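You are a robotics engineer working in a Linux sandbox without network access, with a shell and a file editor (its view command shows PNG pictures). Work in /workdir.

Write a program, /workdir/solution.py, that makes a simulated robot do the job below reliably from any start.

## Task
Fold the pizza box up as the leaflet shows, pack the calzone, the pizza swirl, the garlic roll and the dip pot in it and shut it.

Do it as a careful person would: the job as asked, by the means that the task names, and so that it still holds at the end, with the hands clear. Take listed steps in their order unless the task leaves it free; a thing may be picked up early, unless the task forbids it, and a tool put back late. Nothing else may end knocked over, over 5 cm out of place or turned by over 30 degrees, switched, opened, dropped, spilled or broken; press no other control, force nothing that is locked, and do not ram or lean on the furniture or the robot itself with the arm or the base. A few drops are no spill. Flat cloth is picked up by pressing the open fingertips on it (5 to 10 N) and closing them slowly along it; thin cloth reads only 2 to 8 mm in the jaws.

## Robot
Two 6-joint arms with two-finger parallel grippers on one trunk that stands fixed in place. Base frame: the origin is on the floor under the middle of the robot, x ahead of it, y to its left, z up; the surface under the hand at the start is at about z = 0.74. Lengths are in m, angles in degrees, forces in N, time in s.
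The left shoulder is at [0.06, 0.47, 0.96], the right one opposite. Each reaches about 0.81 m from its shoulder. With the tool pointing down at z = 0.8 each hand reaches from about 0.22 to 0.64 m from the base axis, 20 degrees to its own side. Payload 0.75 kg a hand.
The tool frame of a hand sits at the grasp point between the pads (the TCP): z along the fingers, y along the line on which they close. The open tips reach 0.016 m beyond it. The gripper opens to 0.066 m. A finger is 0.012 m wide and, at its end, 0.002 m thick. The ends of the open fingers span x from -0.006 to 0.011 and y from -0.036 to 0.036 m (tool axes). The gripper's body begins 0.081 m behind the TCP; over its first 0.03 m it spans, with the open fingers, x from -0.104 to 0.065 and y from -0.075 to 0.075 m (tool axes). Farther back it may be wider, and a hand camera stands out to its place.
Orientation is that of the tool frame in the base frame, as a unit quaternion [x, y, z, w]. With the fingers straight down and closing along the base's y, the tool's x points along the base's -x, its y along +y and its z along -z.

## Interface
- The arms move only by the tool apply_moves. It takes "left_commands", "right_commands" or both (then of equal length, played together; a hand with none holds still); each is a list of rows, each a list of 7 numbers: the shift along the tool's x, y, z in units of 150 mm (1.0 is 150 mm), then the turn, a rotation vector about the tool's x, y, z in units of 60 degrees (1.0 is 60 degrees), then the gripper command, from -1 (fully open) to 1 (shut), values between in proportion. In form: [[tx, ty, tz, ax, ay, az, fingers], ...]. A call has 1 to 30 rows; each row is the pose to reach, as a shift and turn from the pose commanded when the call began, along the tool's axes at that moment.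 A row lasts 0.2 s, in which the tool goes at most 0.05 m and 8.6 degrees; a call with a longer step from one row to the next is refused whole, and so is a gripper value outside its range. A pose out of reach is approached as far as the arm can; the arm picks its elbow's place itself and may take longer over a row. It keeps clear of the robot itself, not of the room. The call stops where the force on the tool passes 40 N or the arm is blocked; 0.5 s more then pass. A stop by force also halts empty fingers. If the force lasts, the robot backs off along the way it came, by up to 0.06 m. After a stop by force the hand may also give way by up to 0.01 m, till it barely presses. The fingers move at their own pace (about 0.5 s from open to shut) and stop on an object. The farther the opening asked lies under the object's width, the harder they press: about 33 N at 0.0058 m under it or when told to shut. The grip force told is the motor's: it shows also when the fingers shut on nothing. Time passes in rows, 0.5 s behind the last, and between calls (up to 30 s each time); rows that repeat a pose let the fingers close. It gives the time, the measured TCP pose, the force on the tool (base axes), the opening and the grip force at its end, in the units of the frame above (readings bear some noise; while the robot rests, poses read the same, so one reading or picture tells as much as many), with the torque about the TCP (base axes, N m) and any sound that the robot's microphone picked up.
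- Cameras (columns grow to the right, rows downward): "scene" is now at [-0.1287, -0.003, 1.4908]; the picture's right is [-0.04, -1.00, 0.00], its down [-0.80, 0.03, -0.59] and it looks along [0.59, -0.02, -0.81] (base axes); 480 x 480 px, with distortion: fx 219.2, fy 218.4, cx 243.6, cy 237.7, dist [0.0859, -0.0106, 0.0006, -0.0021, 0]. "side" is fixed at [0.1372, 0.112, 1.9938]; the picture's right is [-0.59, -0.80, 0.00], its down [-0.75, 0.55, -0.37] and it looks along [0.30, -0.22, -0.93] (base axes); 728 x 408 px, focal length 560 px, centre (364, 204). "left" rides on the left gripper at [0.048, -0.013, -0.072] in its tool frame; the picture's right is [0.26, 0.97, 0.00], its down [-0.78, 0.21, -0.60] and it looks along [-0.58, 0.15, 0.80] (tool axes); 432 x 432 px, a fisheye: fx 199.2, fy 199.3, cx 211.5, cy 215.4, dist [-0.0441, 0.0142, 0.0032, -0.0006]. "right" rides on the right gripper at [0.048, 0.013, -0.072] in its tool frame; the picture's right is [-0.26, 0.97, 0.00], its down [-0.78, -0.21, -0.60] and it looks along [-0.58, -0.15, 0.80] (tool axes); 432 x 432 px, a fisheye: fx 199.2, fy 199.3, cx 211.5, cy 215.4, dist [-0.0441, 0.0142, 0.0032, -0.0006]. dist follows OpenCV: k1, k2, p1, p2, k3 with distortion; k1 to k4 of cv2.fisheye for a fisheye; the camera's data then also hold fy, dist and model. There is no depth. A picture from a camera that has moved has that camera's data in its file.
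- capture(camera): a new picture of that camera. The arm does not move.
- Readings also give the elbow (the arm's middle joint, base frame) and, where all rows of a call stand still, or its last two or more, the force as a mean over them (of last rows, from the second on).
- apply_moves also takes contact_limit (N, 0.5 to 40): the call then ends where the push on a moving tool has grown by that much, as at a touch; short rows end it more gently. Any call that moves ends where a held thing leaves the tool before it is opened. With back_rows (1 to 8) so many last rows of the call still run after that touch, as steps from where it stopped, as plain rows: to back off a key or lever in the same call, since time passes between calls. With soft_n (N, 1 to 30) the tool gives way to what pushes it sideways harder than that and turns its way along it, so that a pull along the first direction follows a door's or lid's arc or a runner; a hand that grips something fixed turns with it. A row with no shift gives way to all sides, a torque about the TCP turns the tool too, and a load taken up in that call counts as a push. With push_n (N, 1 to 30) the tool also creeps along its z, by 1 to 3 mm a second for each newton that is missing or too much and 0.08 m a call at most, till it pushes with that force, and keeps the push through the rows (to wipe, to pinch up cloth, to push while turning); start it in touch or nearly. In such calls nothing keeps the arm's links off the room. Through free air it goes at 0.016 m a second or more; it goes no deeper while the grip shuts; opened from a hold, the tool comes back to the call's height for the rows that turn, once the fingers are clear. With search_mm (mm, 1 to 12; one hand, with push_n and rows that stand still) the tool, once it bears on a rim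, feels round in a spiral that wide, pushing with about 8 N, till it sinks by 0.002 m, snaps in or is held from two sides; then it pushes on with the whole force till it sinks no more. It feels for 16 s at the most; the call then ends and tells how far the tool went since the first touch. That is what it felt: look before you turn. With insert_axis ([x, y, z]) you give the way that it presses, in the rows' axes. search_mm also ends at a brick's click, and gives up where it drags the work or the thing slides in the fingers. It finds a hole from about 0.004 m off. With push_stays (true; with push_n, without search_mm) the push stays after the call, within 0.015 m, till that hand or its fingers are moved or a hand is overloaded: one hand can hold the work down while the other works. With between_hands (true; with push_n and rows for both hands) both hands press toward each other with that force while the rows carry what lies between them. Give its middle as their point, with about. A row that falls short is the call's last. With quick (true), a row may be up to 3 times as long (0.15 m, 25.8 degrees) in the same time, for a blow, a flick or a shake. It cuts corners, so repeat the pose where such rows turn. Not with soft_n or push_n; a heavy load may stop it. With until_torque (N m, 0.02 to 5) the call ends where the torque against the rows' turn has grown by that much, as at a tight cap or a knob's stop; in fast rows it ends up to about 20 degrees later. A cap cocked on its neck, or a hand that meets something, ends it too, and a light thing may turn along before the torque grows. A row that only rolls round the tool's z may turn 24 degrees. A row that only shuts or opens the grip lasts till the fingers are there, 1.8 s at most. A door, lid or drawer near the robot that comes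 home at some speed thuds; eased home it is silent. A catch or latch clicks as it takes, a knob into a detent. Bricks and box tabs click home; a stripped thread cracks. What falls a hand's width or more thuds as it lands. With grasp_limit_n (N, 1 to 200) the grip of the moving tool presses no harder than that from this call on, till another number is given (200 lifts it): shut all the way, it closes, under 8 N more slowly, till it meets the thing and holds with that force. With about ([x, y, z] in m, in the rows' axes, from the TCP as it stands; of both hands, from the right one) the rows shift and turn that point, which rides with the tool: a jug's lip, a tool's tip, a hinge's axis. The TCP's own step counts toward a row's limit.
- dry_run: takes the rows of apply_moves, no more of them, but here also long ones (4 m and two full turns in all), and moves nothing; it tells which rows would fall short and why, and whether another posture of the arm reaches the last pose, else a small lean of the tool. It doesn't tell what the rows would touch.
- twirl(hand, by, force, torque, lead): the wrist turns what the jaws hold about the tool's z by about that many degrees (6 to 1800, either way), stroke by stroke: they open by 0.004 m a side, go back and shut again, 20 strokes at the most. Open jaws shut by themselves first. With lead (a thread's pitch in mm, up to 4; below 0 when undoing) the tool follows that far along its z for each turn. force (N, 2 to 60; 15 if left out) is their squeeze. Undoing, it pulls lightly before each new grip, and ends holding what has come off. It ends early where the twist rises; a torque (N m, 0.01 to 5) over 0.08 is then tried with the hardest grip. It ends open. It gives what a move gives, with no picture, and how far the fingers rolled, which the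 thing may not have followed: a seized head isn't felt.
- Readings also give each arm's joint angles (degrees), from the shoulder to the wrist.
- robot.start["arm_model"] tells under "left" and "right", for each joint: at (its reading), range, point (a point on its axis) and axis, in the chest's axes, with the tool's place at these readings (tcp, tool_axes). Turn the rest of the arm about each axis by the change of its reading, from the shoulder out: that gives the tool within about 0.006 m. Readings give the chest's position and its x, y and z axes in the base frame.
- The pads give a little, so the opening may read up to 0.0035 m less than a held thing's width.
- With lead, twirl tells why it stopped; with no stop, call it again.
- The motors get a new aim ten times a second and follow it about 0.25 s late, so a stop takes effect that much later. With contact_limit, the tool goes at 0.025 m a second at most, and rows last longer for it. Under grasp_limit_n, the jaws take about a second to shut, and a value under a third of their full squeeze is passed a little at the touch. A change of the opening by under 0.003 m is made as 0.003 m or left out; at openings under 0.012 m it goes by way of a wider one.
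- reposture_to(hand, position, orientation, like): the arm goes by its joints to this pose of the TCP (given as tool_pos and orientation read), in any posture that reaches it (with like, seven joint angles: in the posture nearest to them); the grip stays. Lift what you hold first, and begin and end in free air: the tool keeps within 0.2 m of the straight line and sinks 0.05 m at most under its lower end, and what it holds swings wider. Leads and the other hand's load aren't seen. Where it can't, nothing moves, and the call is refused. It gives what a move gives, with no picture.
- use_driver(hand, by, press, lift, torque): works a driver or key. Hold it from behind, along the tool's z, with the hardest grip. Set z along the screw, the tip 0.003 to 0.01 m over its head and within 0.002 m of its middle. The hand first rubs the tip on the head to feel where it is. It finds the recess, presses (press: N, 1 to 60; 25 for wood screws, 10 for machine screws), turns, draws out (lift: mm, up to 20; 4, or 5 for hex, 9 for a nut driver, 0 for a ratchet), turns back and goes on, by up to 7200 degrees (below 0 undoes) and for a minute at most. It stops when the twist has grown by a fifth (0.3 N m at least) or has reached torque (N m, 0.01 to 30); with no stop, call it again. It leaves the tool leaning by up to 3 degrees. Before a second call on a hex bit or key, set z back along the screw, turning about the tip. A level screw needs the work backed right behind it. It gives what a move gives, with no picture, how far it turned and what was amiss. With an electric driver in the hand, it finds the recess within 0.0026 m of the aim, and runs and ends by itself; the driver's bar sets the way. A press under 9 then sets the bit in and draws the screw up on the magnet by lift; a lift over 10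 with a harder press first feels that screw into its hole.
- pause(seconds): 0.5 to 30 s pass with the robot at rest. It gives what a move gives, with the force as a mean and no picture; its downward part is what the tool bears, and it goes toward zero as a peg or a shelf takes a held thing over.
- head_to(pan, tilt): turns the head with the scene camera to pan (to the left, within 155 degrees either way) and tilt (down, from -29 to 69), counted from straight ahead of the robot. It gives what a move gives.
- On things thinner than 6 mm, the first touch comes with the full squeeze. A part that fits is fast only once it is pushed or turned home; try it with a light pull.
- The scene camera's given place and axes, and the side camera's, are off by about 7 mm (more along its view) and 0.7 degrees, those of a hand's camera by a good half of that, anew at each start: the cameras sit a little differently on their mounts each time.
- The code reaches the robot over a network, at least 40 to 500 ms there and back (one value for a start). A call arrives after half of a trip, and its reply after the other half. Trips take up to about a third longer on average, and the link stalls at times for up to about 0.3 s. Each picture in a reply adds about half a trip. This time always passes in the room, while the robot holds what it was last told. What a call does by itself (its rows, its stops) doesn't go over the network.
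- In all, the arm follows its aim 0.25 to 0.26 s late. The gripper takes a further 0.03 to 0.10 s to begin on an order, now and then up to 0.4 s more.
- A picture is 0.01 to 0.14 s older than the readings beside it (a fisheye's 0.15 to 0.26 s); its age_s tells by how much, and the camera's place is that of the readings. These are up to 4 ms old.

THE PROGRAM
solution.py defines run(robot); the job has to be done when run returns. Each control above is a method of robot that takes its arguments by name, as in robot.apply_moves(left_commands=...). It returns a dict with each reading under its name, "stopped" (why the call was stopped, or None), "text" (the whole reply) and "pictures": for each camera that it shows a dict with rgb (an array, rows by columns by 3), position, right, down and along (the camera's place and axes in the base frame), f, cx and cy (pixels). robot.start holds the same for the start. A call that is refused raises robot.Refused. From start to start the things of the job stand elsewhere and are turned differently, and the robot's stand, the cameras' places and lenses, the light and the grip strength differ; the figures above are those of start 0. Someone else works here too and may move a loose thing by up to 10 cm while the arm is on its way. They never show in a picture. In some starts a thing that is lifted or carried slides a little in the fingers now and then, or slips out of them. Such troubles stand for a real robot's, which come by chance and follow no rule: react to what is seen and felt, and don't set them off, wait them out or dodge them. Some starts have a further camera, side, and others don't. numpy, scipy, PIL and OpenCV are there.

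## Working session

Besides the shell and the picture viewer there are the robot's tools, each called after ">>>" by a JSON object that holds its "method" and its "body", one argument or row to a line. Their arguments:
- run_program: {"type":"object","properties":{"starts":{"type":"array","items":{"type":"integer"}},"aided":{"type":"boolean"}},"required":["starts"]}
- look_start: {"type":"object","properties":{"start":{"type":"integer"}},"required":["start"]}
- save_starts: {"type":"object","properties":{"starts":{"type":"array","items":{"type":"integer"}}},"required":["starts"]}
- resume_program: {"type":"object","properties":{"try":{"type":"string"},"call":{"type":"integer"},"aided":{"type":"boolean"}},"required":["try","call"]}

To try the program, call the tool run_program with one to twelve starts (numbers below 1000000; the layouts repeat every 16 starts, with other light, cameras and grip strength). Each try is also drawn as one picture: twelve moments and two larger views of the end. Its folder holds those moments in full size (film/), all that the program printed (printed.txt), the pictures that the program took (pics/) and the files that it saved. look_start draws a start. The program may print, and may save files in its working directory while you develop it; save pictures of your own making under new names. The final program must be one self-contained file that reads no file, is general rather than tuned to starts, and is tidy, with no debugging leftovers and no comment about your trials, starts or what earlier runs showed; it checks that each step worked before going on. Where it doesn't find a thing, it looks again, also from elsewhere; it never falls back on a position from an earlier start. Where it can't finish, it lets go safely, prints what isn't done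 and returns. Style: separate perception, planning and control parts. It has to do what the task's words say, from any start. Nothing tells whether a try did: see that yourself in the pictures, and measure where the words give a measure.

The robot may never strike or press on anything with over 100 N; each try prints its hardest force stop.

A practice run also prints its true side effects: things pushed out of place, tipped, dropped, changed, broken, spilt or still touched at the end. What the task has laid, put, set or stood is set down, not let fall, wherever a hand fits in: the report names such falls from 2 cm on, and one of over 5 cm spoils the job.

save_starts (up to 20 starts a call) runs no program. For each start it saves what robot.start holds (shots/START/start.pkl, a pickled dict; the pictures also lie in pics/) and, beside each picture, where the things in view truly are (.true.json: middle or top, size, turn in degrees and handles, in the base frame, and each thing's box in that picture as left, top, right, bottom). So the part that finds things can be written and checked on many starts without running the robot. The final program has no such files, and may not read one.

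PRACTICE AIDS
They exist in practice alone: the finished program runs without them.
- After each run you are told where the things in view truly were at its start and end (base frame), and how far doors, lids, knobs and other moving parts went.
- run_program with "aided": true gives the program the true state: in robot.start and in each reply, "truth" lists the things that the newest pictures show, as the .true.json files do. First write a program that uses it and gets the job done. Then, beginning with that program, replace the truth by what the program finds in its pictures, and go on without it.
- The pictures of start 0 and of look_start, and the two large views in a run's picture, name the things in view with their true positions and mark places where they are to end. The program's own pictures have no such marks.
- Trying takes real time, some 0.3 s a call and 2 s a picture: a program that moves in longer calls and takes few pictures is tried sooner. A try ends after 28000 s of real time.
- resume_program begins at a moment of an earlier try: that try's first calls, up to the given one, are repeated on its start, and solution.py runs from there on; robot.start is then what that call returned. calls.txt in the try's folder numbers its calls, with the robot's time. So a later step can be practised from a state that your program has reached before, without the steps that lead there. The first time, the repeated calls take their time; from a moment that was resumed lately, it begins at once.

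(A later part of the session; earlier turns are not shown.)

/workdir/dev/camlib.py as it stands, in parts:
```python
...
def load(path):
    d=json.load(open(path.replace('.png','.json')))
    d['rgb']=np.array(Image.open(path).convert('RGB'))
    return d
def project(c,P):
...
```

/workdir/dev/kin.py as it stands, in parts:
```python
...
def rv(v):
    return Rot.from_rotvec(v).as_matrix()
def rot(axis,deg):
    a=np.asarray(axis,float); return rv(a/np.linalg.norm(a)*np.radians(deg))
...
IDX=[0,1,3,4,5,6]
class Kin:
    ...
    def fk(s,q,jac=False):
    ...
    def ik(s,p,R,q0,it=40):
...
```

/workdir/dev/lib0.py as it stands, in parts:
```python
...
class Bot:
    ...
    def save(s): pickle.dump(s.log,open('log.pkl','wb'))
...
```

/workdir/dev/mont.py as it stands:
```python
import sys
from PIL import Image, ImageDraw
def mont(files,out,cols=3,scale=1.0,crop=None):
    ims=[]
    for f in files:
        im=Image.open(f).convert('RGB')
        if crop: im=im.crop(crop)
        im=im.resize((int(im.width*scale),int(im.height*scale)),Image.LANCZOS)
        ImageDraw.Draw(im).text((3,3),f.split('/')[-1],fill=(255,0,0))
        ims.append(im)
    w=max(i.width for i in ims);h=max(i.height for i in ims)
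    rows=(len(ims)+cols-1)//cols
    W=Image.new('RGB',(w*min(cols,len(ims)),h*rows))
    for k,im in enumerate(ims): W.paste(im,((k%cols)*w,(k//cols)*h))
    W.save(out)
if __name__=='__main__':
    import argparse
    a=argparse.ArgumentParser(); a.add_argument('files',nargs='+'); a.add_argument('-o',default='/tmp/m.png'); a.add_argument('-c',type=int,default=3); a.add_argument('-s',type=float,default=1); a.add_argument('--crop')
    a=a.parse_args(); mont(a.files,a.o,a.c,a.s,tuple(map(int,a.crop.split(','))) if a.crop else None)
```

```bash
cd /workdir; head -38 runs/003_start2/printed.txt; python3 - <<'EOF'
import sys; sys.path.insert(0,'dev')
from lib0 import *
L=pickle.load(open('runs/003_start2/log.pkl','rb'))
am=L[0]['r']['arm_model']; K={h:Kin(am[h]) for h in H}
for e in L:
    if e['kind']!='move': continue
    h=e['hands'][0]; r=e['r']; q=np.array(r[h+'_joint angles'])[IDX]
    p,R,J,P=K[h].fk(q,True)
    qc,_,_=K[h].ik(e['cp'][h],e['cR'][h],q)
    qm,_,_=K[h].ik(np.array(r[h+'_tool_pos']),Rot.from_quat(r[h+'_orientation']).as_matrix(),q)
    tau=J.T@np.r_[r[h+'_ft_force'],r[h+'_torque']]
    print(h[0],'fkerr',np.round((p-r[h+'_tool_pos'])*1e3,1),'dq',np.round(qc-qm,2),'tau',np.round(tau,2))
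EOF
```

```text
 right t 2.7 pos [ 0.4087 -0.1294  0.8065] cmd-pos mm [-1.3 -4.  -5.4] rot [-0.9  0.3  0.3] F [0.57 1.44 3.13] w 0.066 0.0 
 right t 4.2 pos [ 0.4156 -0.1357  0.8047] cmd-pos mm [ 1.6 -0.4 -2.1] rot [-0.4 -0.2  0.2] F [-7.29 -6.18  1.96] w 0.066 0.2 
 right t 5.7 pos [ 0.4046 -0.1265  0.803 ] cmd-pos mm [-1.6 -2.   0.7] rot [-0.4 -0.4  0.1] F [ 4.52  3.59 -0.62] w 0.066 0.1 
 right t 8.8 pos [ 0.3725 -0.1733  0.8076] cmd-pos mm [-1.6 -0.6  4.6] rot [-0.  -0.6  0. ] F [ 6.29  6.91 -4.73] w 0.066 0.1 
 right t 10.3 pos [ 0.3639 -0.1808  0.8161] cmd-pos mm [-1.8 -0.2  3.6] rot [-0.  -0.6  0. ] F [ 6.33  6.17 -4.46] w 0.066 0.1 
 right t 11.8 pos [ 0.3575 -0.1808  0.8305] cmd-pos mm [-2.  -0.7  3.7] rot [ 0.1 -0.4  0.1] F [ 5.88  6.55 -4.47] w 0.066 0.0 
 right t 14.2 pos [ 0.4922 -0.1888  0.8294] cmd-pos mm [ 5.1 -1.  -0.5] rot [-0.5 -0.5  0.1] F [-7.25 -4.26  2.63] w 0.066 0.1 
 right t 15.7 pos [ 0.4956 -0.1985  0.8274] cmd-pos mm [ 2.2 -2.8  5.2] rot [-0.3 -0.7  0. ] F [ 6.18  4.94 -2.65] w 0.066 0.1 
 right t 17.2 pos [ 0.4988 -0.1967  0.8334] cmd-pos mm [ 7.3 -1.2 11.7] rot [ 0.2 -1.4 -0.4] F [-0.1  -0.12 -5.9 ] w 0.066 0.1 
 right t 19.9 pos [ 0.3139 -0.2373  0.822 ] cmd-pos mm [-1.  -1.6  1.2] rot [-0.4 -0.2  0.2] F [ 5.8   4.15 -3.48] w 0.066 0.1 
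 right t 21.4 pos [ 0.3152 -0.2423  0.8324] cmd-pos mm [ 0.5 -3.7  0.9] rot [-0.6 -0.2 -0.2] F [ 4.72  4.98 -4.62] w 0.066 0.1 
 right t 22.9 pos [ 0.3133 -0.2438  0.8383] cmd-pos mm [ 2.7 -1.9  2.6] rot [-0.3 -0.4 -0.5] F [ 2.53  2.62 -5.41] w 0.066 0.1 
 right t 26.9 pos [ 0.3336 -0.1671  0.8416] cmd-pos mm [ 1.   1.  -2.8] rot [-0.2 -0.1  0.6] F [-5.67 -4.83  1.93] w 0.066 0.0 
 right t 28.4 pos [ 0.3244 -0.1752  0.8473] cmd-pos mm [ 0.9 -3.4  2.2] rot [-0.1 -0.3  0.1] F [ 5.27  5.99 -4.  ] w 0.066 0.1 
 right t 29.9 pos [ 0.3337 -0.1677  0.8509] cmd-pos mm [ 2.5  0.3 -2.3] rot [-0.2  0.2 -0.1] F [-5.41 -5.19  0.74] w 0.066 0.1 
 right t 32.6 pos [ 0.3578 -0.3658  0.8371] cmd-pos mm [ 2.  -3.4 -0.9] rot [-0.8 -0.1 -0.3] F [-6.74 -3.31  1.34] w 0.066 0.1 
 right t 34.1 pos [ 0.3532 -0.3629  0.8418] cmd-pos mm [-1.9 -2.1  3.6] rot [-0.5 -0.4 -0.2] F [ 7.33  2.76 -3.86] w 0.066 0.0 
 right t 35.6 pos [ 0.3631 -0.3729  0.8449] cmd-pos mm [ 2.1 -2.6 -0.1] rot [-0.9  0.1  0.2] F [-6.42 -2.56  0.73] w 0.066 0.0 
 right t 40.0 pos [ 0.4857 -0.2638  0.8372] cmd-pos mm [-1.8 -1.5 -4.9] rot [-0.9  0.2 -0.3] F [ 1.36 -0.14  3.06] w 0.066 0.1 
 right t 41.5 pos [ 0.4919 -0.2539  0.838 ] cmd-pos mm [ 1.8  0.1 -0.9] rot [-0.7 -0.4 -0. ] F [-7.55 -3.73  1.56] w 0.066 0.0 
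 right t 43.1 pos [ 0.4884 -0.2442  0.8342] cmd-pos mm [-2.3 -1.5 -5.8] rot [-0.8  0.2 -0.4] F [ 1.24 -0.08  3.33] w 0.066 0.1 
 right t 45.8 pos [ 0.4688 -0.3511  0.8481] cmd-pos mm [ 2.5 -4.2  0.7] rot [-1.1 -0.4  0.1] F [-8.34 -2.64  0.88] w 0.066 0.0 
 right t 47.3 pos [ 0.4746 -0.363   0.8452] cmd-pos mm [ 2.4 -2.   0.5] rot [-0.8 -0.3  0. ] F [-8.42 -2.72  1.39] w 0.066 0.1 
 right t 48.8 pos [ 0.4609 -0.3677  0.8364] cmd-pos mm [ 1.3 -4.4  6.9] rot [-0.6 -1.1 -0.4] F [ 9.13  2.98 -3.21] w 0.066 0.1 
 right t 50.4 pos [ 0.461  -0.3678  0.837 ] cmd-pos mm [ 1.2 -4.3  7.3] rot [-0.6 -0.9 -0.4] F [ 8.34  3.08 -4.03] w 0.066 0.0 
 right t 51.6 pos [ 0.4605 -0.3683  0.8374] cmd-pos mm [ 1.7 -3.8  7.9] rot [-0.6 -1.1 -0.4] F [ 7.41  2.04 -4.07] w 0.066 0.0 
 right t 52.9 pos [ 0.4603 -0.3681  0.8389] cmd-pos mm [ 1.9 -4.   7.4] rot [-0.5 -1.  -0.4] F [ 7.16  2.59 -4.76] w 0.066 0.0 
 right t 54.2 pos [ 0.46   -0.3685  0.8397] cmd-pos mm [ 2.2 -3.6  7.6] rot [-0.5 -0.9 -0.3] F [ 6.66  2.29 -4.34] w 0.066 0.0 
 right t 55.4 pos [ 0.4593 -0.369   0.8404] cmd-pos mm [ 2.9 -3.1  7.9] rot [-0.5 -1.1 -0.3] F [ 4.49  1.86 -5.15] w 0.066 0.1 
 right t 56.7 pos [ 0.4595 -0.3689  0.8421] cmd-pos mm [ 2.7 -3.2  7.2] rot [-0.3 -1.  -0.3] F [ 5.64  1.84 -4.36] w 0.066 0.2 
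 right t 58.0 pos [ 0.4593 -0.3687  0.8426] cmd-pos mm [ 2.9 -3.4  7.7] rot [-0.3 -1.  -0.1] F [ 5.02  1.99 -4.35] w 0.066 0.1 
 right t 59.3 pos [ 0.4588 -0.369   0.8431] cmd-pos mm [ 3.4 -3.1  8.2] rot [-0.4 -1.2 -0.1] F [ 4.02  1.57 -4.88] w 0.066 0.0 
 right t 60.6 pos [ 0.4587 -0.3694  0.844 ] cmd-pos mm [ 3.5 -2.7  8.3] rot [-0.4 -1.2 -0.1] F [ 2.73  1.17 -5.04] w 0.066 0.1 
 right t 61.9 pos [ 0.4585 -0.3697  0.8449] cmd-pos mm [ 3.7 -2.4  8.4] rot [-0.3 -1.3 -0.1] F [ 1.92  1.16 -5.03] w 0.066 0.0 
 right t 63.2 pos [ 0.4587 -0.3696  0.8451] cmd-pos mm [ 3.5 -2.5  7.2] rot [-0.4 -1.2 -0.1] F [ 4.19  1.71 -4.  ] w 0.066 0.1 
 right t 64.5 pos [ 0.459  -0.3694  0.8454] cmd-pos mm [ 3.2 -2.7  5.9] rot [-0.3 -1.1 -0.1] F [ 3.3   1.58 -3.09] w 0.066 0.1 
 right t 65.8 pos [ 0.4603 -0.369   0.8452] cmd-pos mm [ 1.9 -3.1  5.1] rot [-0.5 -0.8 -0.2] F [ 4.78  1.8  -2.32] w 0.066 0.0 
 right t 67.0 pos [ 0.4607 -0.3688  0.8452] cmd-pos mm [ 1.5 -3.3  4.1] rot [-0.6 -0.5 -0.2] F [ 4.23  1.7  -1.35] w 0.066 0.1 
r fkerr [ 0.   0.3 -0.1] dq [-0.08  0.43  0.38 -0.51  0.04 -0.04] tau [ 0.01 -2.13 -1.64 -0.01 -0.34  0.06]
r fkerr [0.2 0.3 0.3] dq [-0.01  0.42 -0.28 -0.54 -0.03  0.07] tau [0.18 0.33 2.83 0.14 1.67 0.03]
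r fkerr [0.1 0.4 0.7] dq [ 0.2  -0.43  0.66 -0.83 -0.14  0.65] tau [ 0.01 -0.47 -1.89 -0.01 -1.02 -0.01]
r fkerr [0.2 0.7 0.4] dq [ 0.34 -0.88  0.58 -0.65  0.17  0.73] tau [ 0.18  0.2  -3.03 -0.36 -1.98 -0.04]
r fkerr [-0.1  0.2 -0.1] dq [ 0.41 -0.74  0.54 -0.69  0.11  0.86] tau [ 0.29  0.78 -2.28 -0.24 -1.72 -0.06]
r fkerr [0.1 0.2 0.1] dq [ 0.29 -0.83  0.6  -0.33  0.04  0.36] tau [ 0.48  0.49 -2.43 -0.28 -1.77 -0.04]
r fkerr [0.1 0.3 0.3] dq [-0.25  0.55 -0.82 -1.44  0.05  0.68] tau [ 0.66 -0.26  2.4   0.02  1.33 -0.02]
r fkerr [-0.1 -0.4 -0.3] dq [-0.24 -0.68  0.06 -1.67  0.18  1.06] tau [-0.17  0.25 -2.54  0.03 -1.19  0.  ]
r fkerr [ 0.5 -0.3  0.4] dq [-0.34 -0.89 -0.73 -1.74  0.25  1.44] tau [-0.25  3.15  2.18 -0.11  0.64 -0.05]
r fkerr [0.3 0.1 0.4] dq [ 0.11 -0.46  0.27 -1.65  0.1   1.42] tau [-0.25  0.17 -2.52  0.09 -1.1   0.  ]
r fkerr [0.  0.2 0.2] dq [-0.27 -0.45  0.19 -2.12  0.28  1.84] tau [-0.03  0.64 -1.93  0.22 -1.04  0.1 ]
r fkerr [ 0.4 -0.2  0. ] dq [-0.23 -0.42 -0.22 -1.99  0.31  2.01] tau [ 0.11  1.29  0.08 -0.07 -0.26 -0.07]
r fkerr [-0.1 -0.1 -0.1] dq [ 0.04  0.65 -0.39 -0.05 -0.05 -0.58] tau [-0.14  0.12  2.34 -0.13  1.05  0.18]
r fkerr [-0.2 -0.  -0. ] dq [-0.42 -0.61  0.35 -0.37  0.14 -0.19] tau [-0.11  0.43 -2.28  0.43 -1.33  0.14]
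r fkerr [0.2 0.3 0.4] dq [-0.16  0.67 -0.56 -0.22  0.13  0.15] tau [ 0.08  0.26  2.53 -0.36  1.14 -0.05]
r fkerr [-0.1  0.  -0.4] dq [-0.27  0.44 -0.27 -0.79  0.25  0.58] tau [ 0.25  0.34  2.36  0.47  1.22 -0.05]
r fkerr [-0.1 -0.4 -0.3] dq [ 0.13 -0.81  0.52 -0.51  0.37  0.63] tau [-0.05  0.17 -2.56 -0.51 -1.84 -0.12]
r fkerr [-0.2 -0.  -0.4] dq [-0.07  0.46 -0.46 -0.88  0.55  0.25] tau [0.06 0.58 2.43 0.57 1.14 0.11]
r fkerr [0.1 0.4 0. ] dq [ 0.27  0.34  0.36 -1.45 -0.65  1.42] tau [-0.78 -1.4  -1.29 -0.17 -0.42 -0.17]
r fkerr [-0.2  0.1  0.1] dq [ 0.3   0.27 -0.38 -1.71 -0.32  1.48] tau [ 0.38  0.17  2.99 -0.28  1.48 -0.04]
r fkerr [-0.   0.3 -0.1] dq [ 0.32  0.37  0.5  -1.41 -0.8   1.55] tau [ 0.37 -1.68 -1.38  0.03 -0.2  -0.16]
r fkerr [ 0.1 -0.4 -0.2] dq [-0.1   0.11 -0.18 -1.29  0.13  0.5 ] tau [0.01 0.74 2.83 0.46 1.56 0.14]
r fkerr [ 0.2 -0.1  0.3] dq [ 0.03  0.24 -0.42 -0.91  0.22  0.45] tau [-0.39  0.36  2.37  0.07  1.6  -0.03]
r fkerr [-0.1 -0.6 -0.4] dq [-0.23 -1.13  0.44 -0.96 -0.    0.69] tau [ 0.5   0.15 -2.82 -0.01 -1.96 -0.07]
r fkerr [-0.  -0.4 -0.3] dq [-0.2  -1.09  0.29 -0.95  0.27  0.67] tau [ 0.38  0.31 -2.48 -0.06 -1.94 -0.09]
r fkerr [ 0.  -0.1  0.1] dq [-0.17 -1.14  0.23 -0.93  0.23  0.69] tau [-0.14  0.28 -2.4  -0.25 -1.84 -0.07]
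r fkerr [ 0.3 -0.3  0.1] dq [-0.24 -1.02  0.13 -0.85  0.27  0.58] tau [ 0.37  0.95 -1.83 -0.03 -1.77 -0.11]
r fkerr [ 0.2 -0.1  0.1] dq [-0.19 -0.98  0.01 -0.85  0.35  0.5 ] tau [ 0.36  0.92 -1.78 -0.01 -1.74 -0.07]
r fkerr [0.5 0.2 0.2] dq [-0.17 -0.97 -0.08 -0.84  0.28  0.51] tau [ 0.04  1.09 -0.77  0.03 -1.1   0.01]
r fkerr [ 0.  -0.1  0. ] dq [-0.24 -0.93 -0.02 -0.68  0.16  0.37] tau [ 0.09  0.97 -1.14 -0.03 -1.31 -0.01]
r fkerr [ 0.1 -0.3  0.3] dq [-0.28 -0.97 -0.06 -0.68  0.22  0.18] tau [ 0.66  1.03 -1.23  0.17 -1.43 -0.  ]
r fkerr [ 0.2 -0.3  0.6] dq [-0.19 -1.03 -0.08 -0.84  0.15  0.34] tau [ 0.17  1.18 -0.78 -0.02 -1.17 -0.02]
r fkerr [-0.1 -0.  -0.2] dq [-0.15 -1.   -0.15 -0.83  0.2   0.37] tau [ 0.78  1.49 -0.42  0.36 -1.05  0.01]
r fkerr [-0.3  0.1 -0.3] dq [-0.16 -1.01 -0.18 -0.73  0.15  0.31] tau [-0.04  1.73  0.16 -0.03 -0.75 -0.02]
r fkerr [-0.3  0.   0.2] dq [-0.12 -0.88 -0.11 -0.84  0.04  0.42] tau [ 0.19  1.   -0.43  0.01 -0.68  0.  ]
r fkerr [0.3 0.2 0.2] dq [-0.17 -0.75 -0.03 -0.77 -0.08  0.38] tau [ 0.09  1.16 -0.14  0.04 -0.56 -0.  ]
r fkerr [-0.1  0.2  0.3] dq [-0.15 -0.69  0.08 -0.8   0.08  0.46] tau [-0.15  0.44 -1.01 -0.19 -0.83 -0.03]
r fkerr [-0.1  0.2 -0.2] dq [-0.14 -0.47 -0.04 -0.81  0.31  0.46] tau [ 0.13 -0.02 -1.06 -0.08 -0.68 -0.05]
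r fkerr [-0.4  0.1 -0.2] dq [-0.1  -0.37  0.03 -0.91  0.22  0.57] tau [ 0.15  0.24 -0.53  0.02 -0.41 -0.03]
r fkerr [-0.4  0.1 -0.2] dq [-0.1  -0.27  0.08 -0.92  0.07  0.61] tau [ 0.19 -0.27 -0.87 -0.03 -0.41 -0.05]
r fkerr [-0.3  0.3 -0.3] dq [-0.13 -0.17  0.13 -0.85  0.17  0.55] tau [ 0.45  0.24  0.05  0.17  0.   -0.04]
r fkerr [-0.   0.2 -0.2] dq [-0.15 -0.07  0.15 -0.87  0.2   0.56] tau [ 0.34 -0.76 -1.12  0.06 -0.37 -0.02]
r fkerr [ 0.3  0.4 -0.1] dq [-0.15  0.03  0.2  -0.88  0.07  0.59] tau [-0.1  -0.74 -1.1  -0.19 -0.37 -0.04]
r fkerr [ 0.4 -0.3  0.1] dq [-0.13  0.14  0.2  -0.89  0.12  0.61] tau [ 0.14 -0.87 -0.94 -0.06 -0.19 -0.09]
r fkerr [ 0.1  0.5 -0.3] dq [ 0.21 -0.17 -0.14 -0.84  0.53  0.53] tau [ 0.05 -0.02 -2.02  0.05 -1.39  0.05]
l fkerr [-0.5 -0.3 -0.3] dq [-0.36  0.57 -0.55  0.93 -0.08 -1.21] tau [ 0.69 -1.37  1.48 -0.14  1.2   0.04]
l fkerr [0.2 0.2 0.2] dq [-0.38 -1.13  0.5   0.81 -0.13 -1.11] tau [-0.36  1.21 -2.28  0.34 -1.12  0.02]
l fkerr [-0.1 -0.4 -0. ] dq [-0.36  0.2  -0.45  0.58  0.11 -0.49] tau [ 1.18  0.65  2.35 -0.32  1.1  -0.06]
l fkerr [-0.3 -0.3 -0.1] dq [-0.2  -0.34 -0.16  0.29 -0.18 -0.11] tau [ 0.22  1.31  1.96 -0.23  0.75 -0.03]
l fkerr [-0.2 -0.3  0.3] dq [-0.03 -1.22  0.53  0.41 -0.41 -0.64] tau [-0.83  0.48 -2.98  0.19 -1.82 -0.01]
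l fkerr [-0.4 -0.1  0. ] dq [ 0.06 -1.13  0.5   0.38 -0.36 -0.12] tau [-0.8   1.5  -2.24  0.06 -1.59 -0.07]
l fkerr [-0.5 -0.4 -0.2] dq [-0.18  0.12  0.12  0.92 -0.56 -0.39] tau [ 1.84 -0.15  2.81 -0.45  2.06 -0.14]
l fkerr [-0.6 -0.  -0.6] dq [ 0.23  0.12  0.9   0.7  -0.88 -1.02] tau [-0.45 -2.22 -1.7   0.31 -0.37  0.03]
l fkerr [0.4 0.  0.1] dq [ 0.08  0.29  0.71  0.56 -0.79 -0.3 ] tau [ 0.08 -2.22 -1.56  0.21 -0.18 -0.11]
```

```bash
cd /workdir; ls runs/003_start2/pics/*.png | head -50 | tr '\n' ' '; F=($(ls runs/003_start2/pics/*_right.png)); G=($(ls runs/003_start2/pics/*_left.png)); python3 dev/mont.py ${F[1]} ${F[4]} ${F[7]} ${F[13]} ${F[19]} ${G[7]} -c 3 -s 1.5
```

```text
runs/003_start2/pics/000_left.png runs/003_start2/pics/000_right.png runs/003_start2/pics/000_scene.png runs/003_start2/pics/000_side.png runs/003_start2/pics/002_right.png runs/003_start2/pics/004_right.png runs/003_start2/pics/007_right.png runs/003_start2/pics/009_right.png runs/003_start2/pics/011_right.png runs/003_start2/pics/014_right.png runs/003_start2/pics/016_right.png runs/003_start2/pics/018_right.png runs/003_start2/pics/021_right.png runs/003_start2/pics/023_right.png runs/003_start2/pics/025_right.png runs/003_start2/pics/028_right.png runs/003_start2/pics/030_right.png runs/003_start2/pics/033_right.png runs/003_start2/pics/035_right.png runs/003_start2/pics/037_right.png runs/003_start2/pics/040_right.png runs/003_start2/pics/042_right.png runs/003_start2/pics/045_right.png runs/003_start2/pics/047_right.png runs/003_start2/pics/049_right.png runs/003_start2/pics/052_right.png runs/003_start2/pics/054_right.png runs/003_start2/pics/056_right.png runs/003_start2/pics/090_left.png runs/003_start2/pics/092_left.png runs/003_start2/pics/094_left.png runs/003_start2/pics/097_left.png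 runs/003_start2/pics/099_left.png runs/003_start2/pics/101_left.png runs/003_start2/pics/104_left.png runs/003_start2/pics/106_left.png runs/003_start2/pics/108_left.png runs/003_start2/pics/109_scene.png runs/003_start2/pics/110_side.png 
```

View /tmp/m.png

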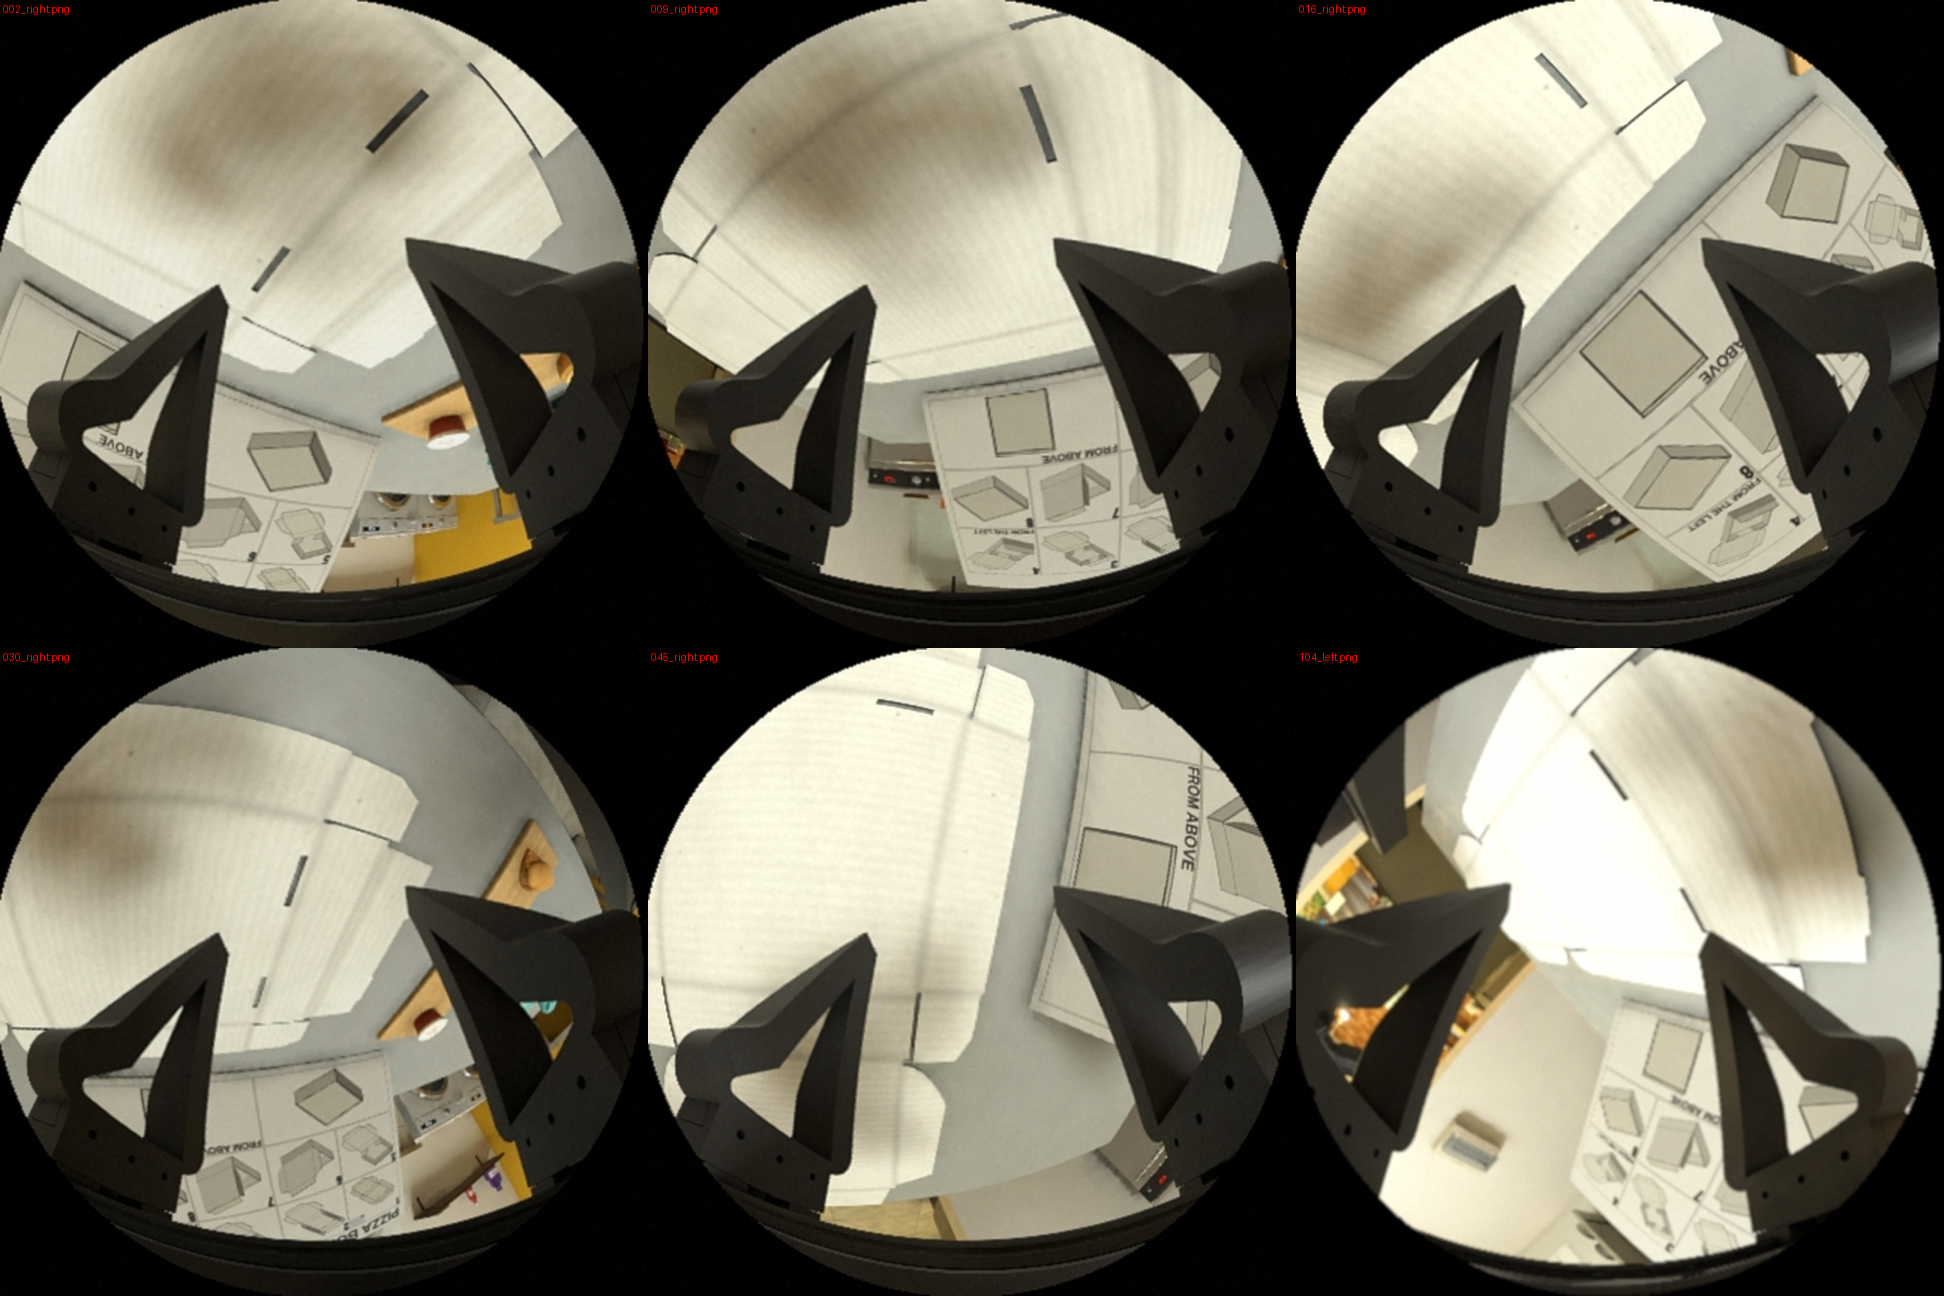

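```bash
cd /workdir; cat > dev/model.py <<'EOF'
import numpy as np, cv2
from kin import *
from camlib import project
T2=0.0015
def mir(poly): return [(-u,v) for u,v in poly][::-1]
def sym(half): return list(half)+mir(half)
MM=1e-3
# name: parent, hinge point, axis, outline (mm, counter-clockwise)
_side=[(91.5,-93),(139.6,-93),(139.6,93),(91.5,93)]
_fear=[(94.3,93),(138.2,93),(138.2,133),(128,152),(94.3,152)]
_bear=[(94.3,-147),(128,-147),(138.2,-129),(138.2,-93),(94.3,-93)]
_wing=[(86.2,-321),(126,-306),(126,-193),(120,-178),(112,-166),(103,-156.5),(94,-151),(86.2,-149)]
PANELS={
 'base':(None,None,None,sym([(91.5,-96.5),(91.5,96.5)])),
 'left side':('base',(91.5,0),(0,-1),_side),
 'right side':('base',(-91.5,0),(0,1),mir(_side)),
 'left front ear':('left side',(0,93),(1,0),_fear),
 'right front ear':('right side',(0,93),(1,0),mir(_fear)),
 'left back ear':('left side',(0,-93),(-1,0),_bear),
 'right back ear':('right side',(0,-93),(-1,0),mir(_bear)),
 'front wall':('base',(0,96.5),(1,0),sym([(92.5,96.5),(92.5,144.7)])),
 'wall top':('front wall',(0,144.7),(1,0),sym([(89,144.7),(89,151.3)])),
 'inner wall':('wall top',(0,151.3),(1,0),sym([(87.5,151.3),(87,198.5),(67,198.5),(66,201.2),(35,201.2),(34,198.5)])),
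 'back wall':('base',(0,-96.5),(-1,0),sym([(91.5,-144),(91.5,-96.5)])),
 'lid':('back wall',(0,-144),(-1,0),sym([(86.2,-328),(86.2,-144)])),
 'left lid wing':('lid',(86.2,0),(0,-1),_wing),
 'right lid wing':('lid',(-86.2,0),(0,1),mir(_wing)),
 'flap':('lid',(0,-328),(-1,0),sym([(69,-367),(81,-328)])),
}
SLOT=[(33,88.5),(69,88.5),(69,92.8),(33,92.8)]
def frames(ang):
    F={}
    for n,(par,hp,ax,poly) in PANELS.items():
        if par is None: F[n]=(np.eye(3),np.zeros(3)); continue
        R,t=F[par]; p=np.r_[hp,0]*MM; Rl=rv(np.r_[ax,0]*np.radians(ang.get(n,0.)))
        F[n]=(R@Rl,t+R@(p-Rl@p))
    return F
def draw(pic,Rb,tb,ang,scale=2,w=T2,col=(255,0,0),img=None):
    if img is None: img=cv2.resize(pic['rgb'],None,fx=scale,fy=scale,interpolation=cv2.INTER_CUBIC)
    F=frames(ang)
    polys=[(n,P[3]) for n,P in PANELS.items()]+[('base',SLOT),('base',mir(SLOT))]
    for n,poly in polys:
        P=np.array(poly)*MM; pts=[]
        for a,b in zip(P,np.roll(P,-1,0)):
            k=max(2,int(np.linalg.norm(b-a)/0.003)); pts.append(a+(b-a)*np.arange(k)[:,None]/k)
        P=np.vstack(pts); P=np.c_[P,np.full(len(P),w)]
        W=(P@F[n][0].T+F[n][1])@Rb.T+tb
        d=W-pic['position']; ok=d@np.array(pic['along'])>0.3*np.linalg.norm(d,axis=1)
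        for x,y in (project(pic,W[ok])+0.5)*scale-0.5:
            if 0<=x<img.shape[1]-1 and 0<=y<img.shape[0]-1: img[int(round(y)),int(round(x))]=col; img[int(round(y))+1,int(round(x))]=col
    return img
EOF
python3 - <<'EOF'
import sys; sys.path.insert(0,'dev')
from lib0 import *
from model import *
from PIL import Image
L=pickle.load(open('runs/003_start2/log.pkl','rb'))
caps=[e['r']['pictures'][e['cam']] for e in L if e['kind']=='cap']
ims=[draw(caps[i],rot([0,0,1],1.4),np.array([0.4054,-0.2207,0.7415]),{}) for i in (0,12,18,30)]
Image.fromarray(np.vstack([np.hstack(ims[:2]),np.hstack(ims[2:])])).save('/tmp/m.png')
EOF
```

```text
(no output)
```

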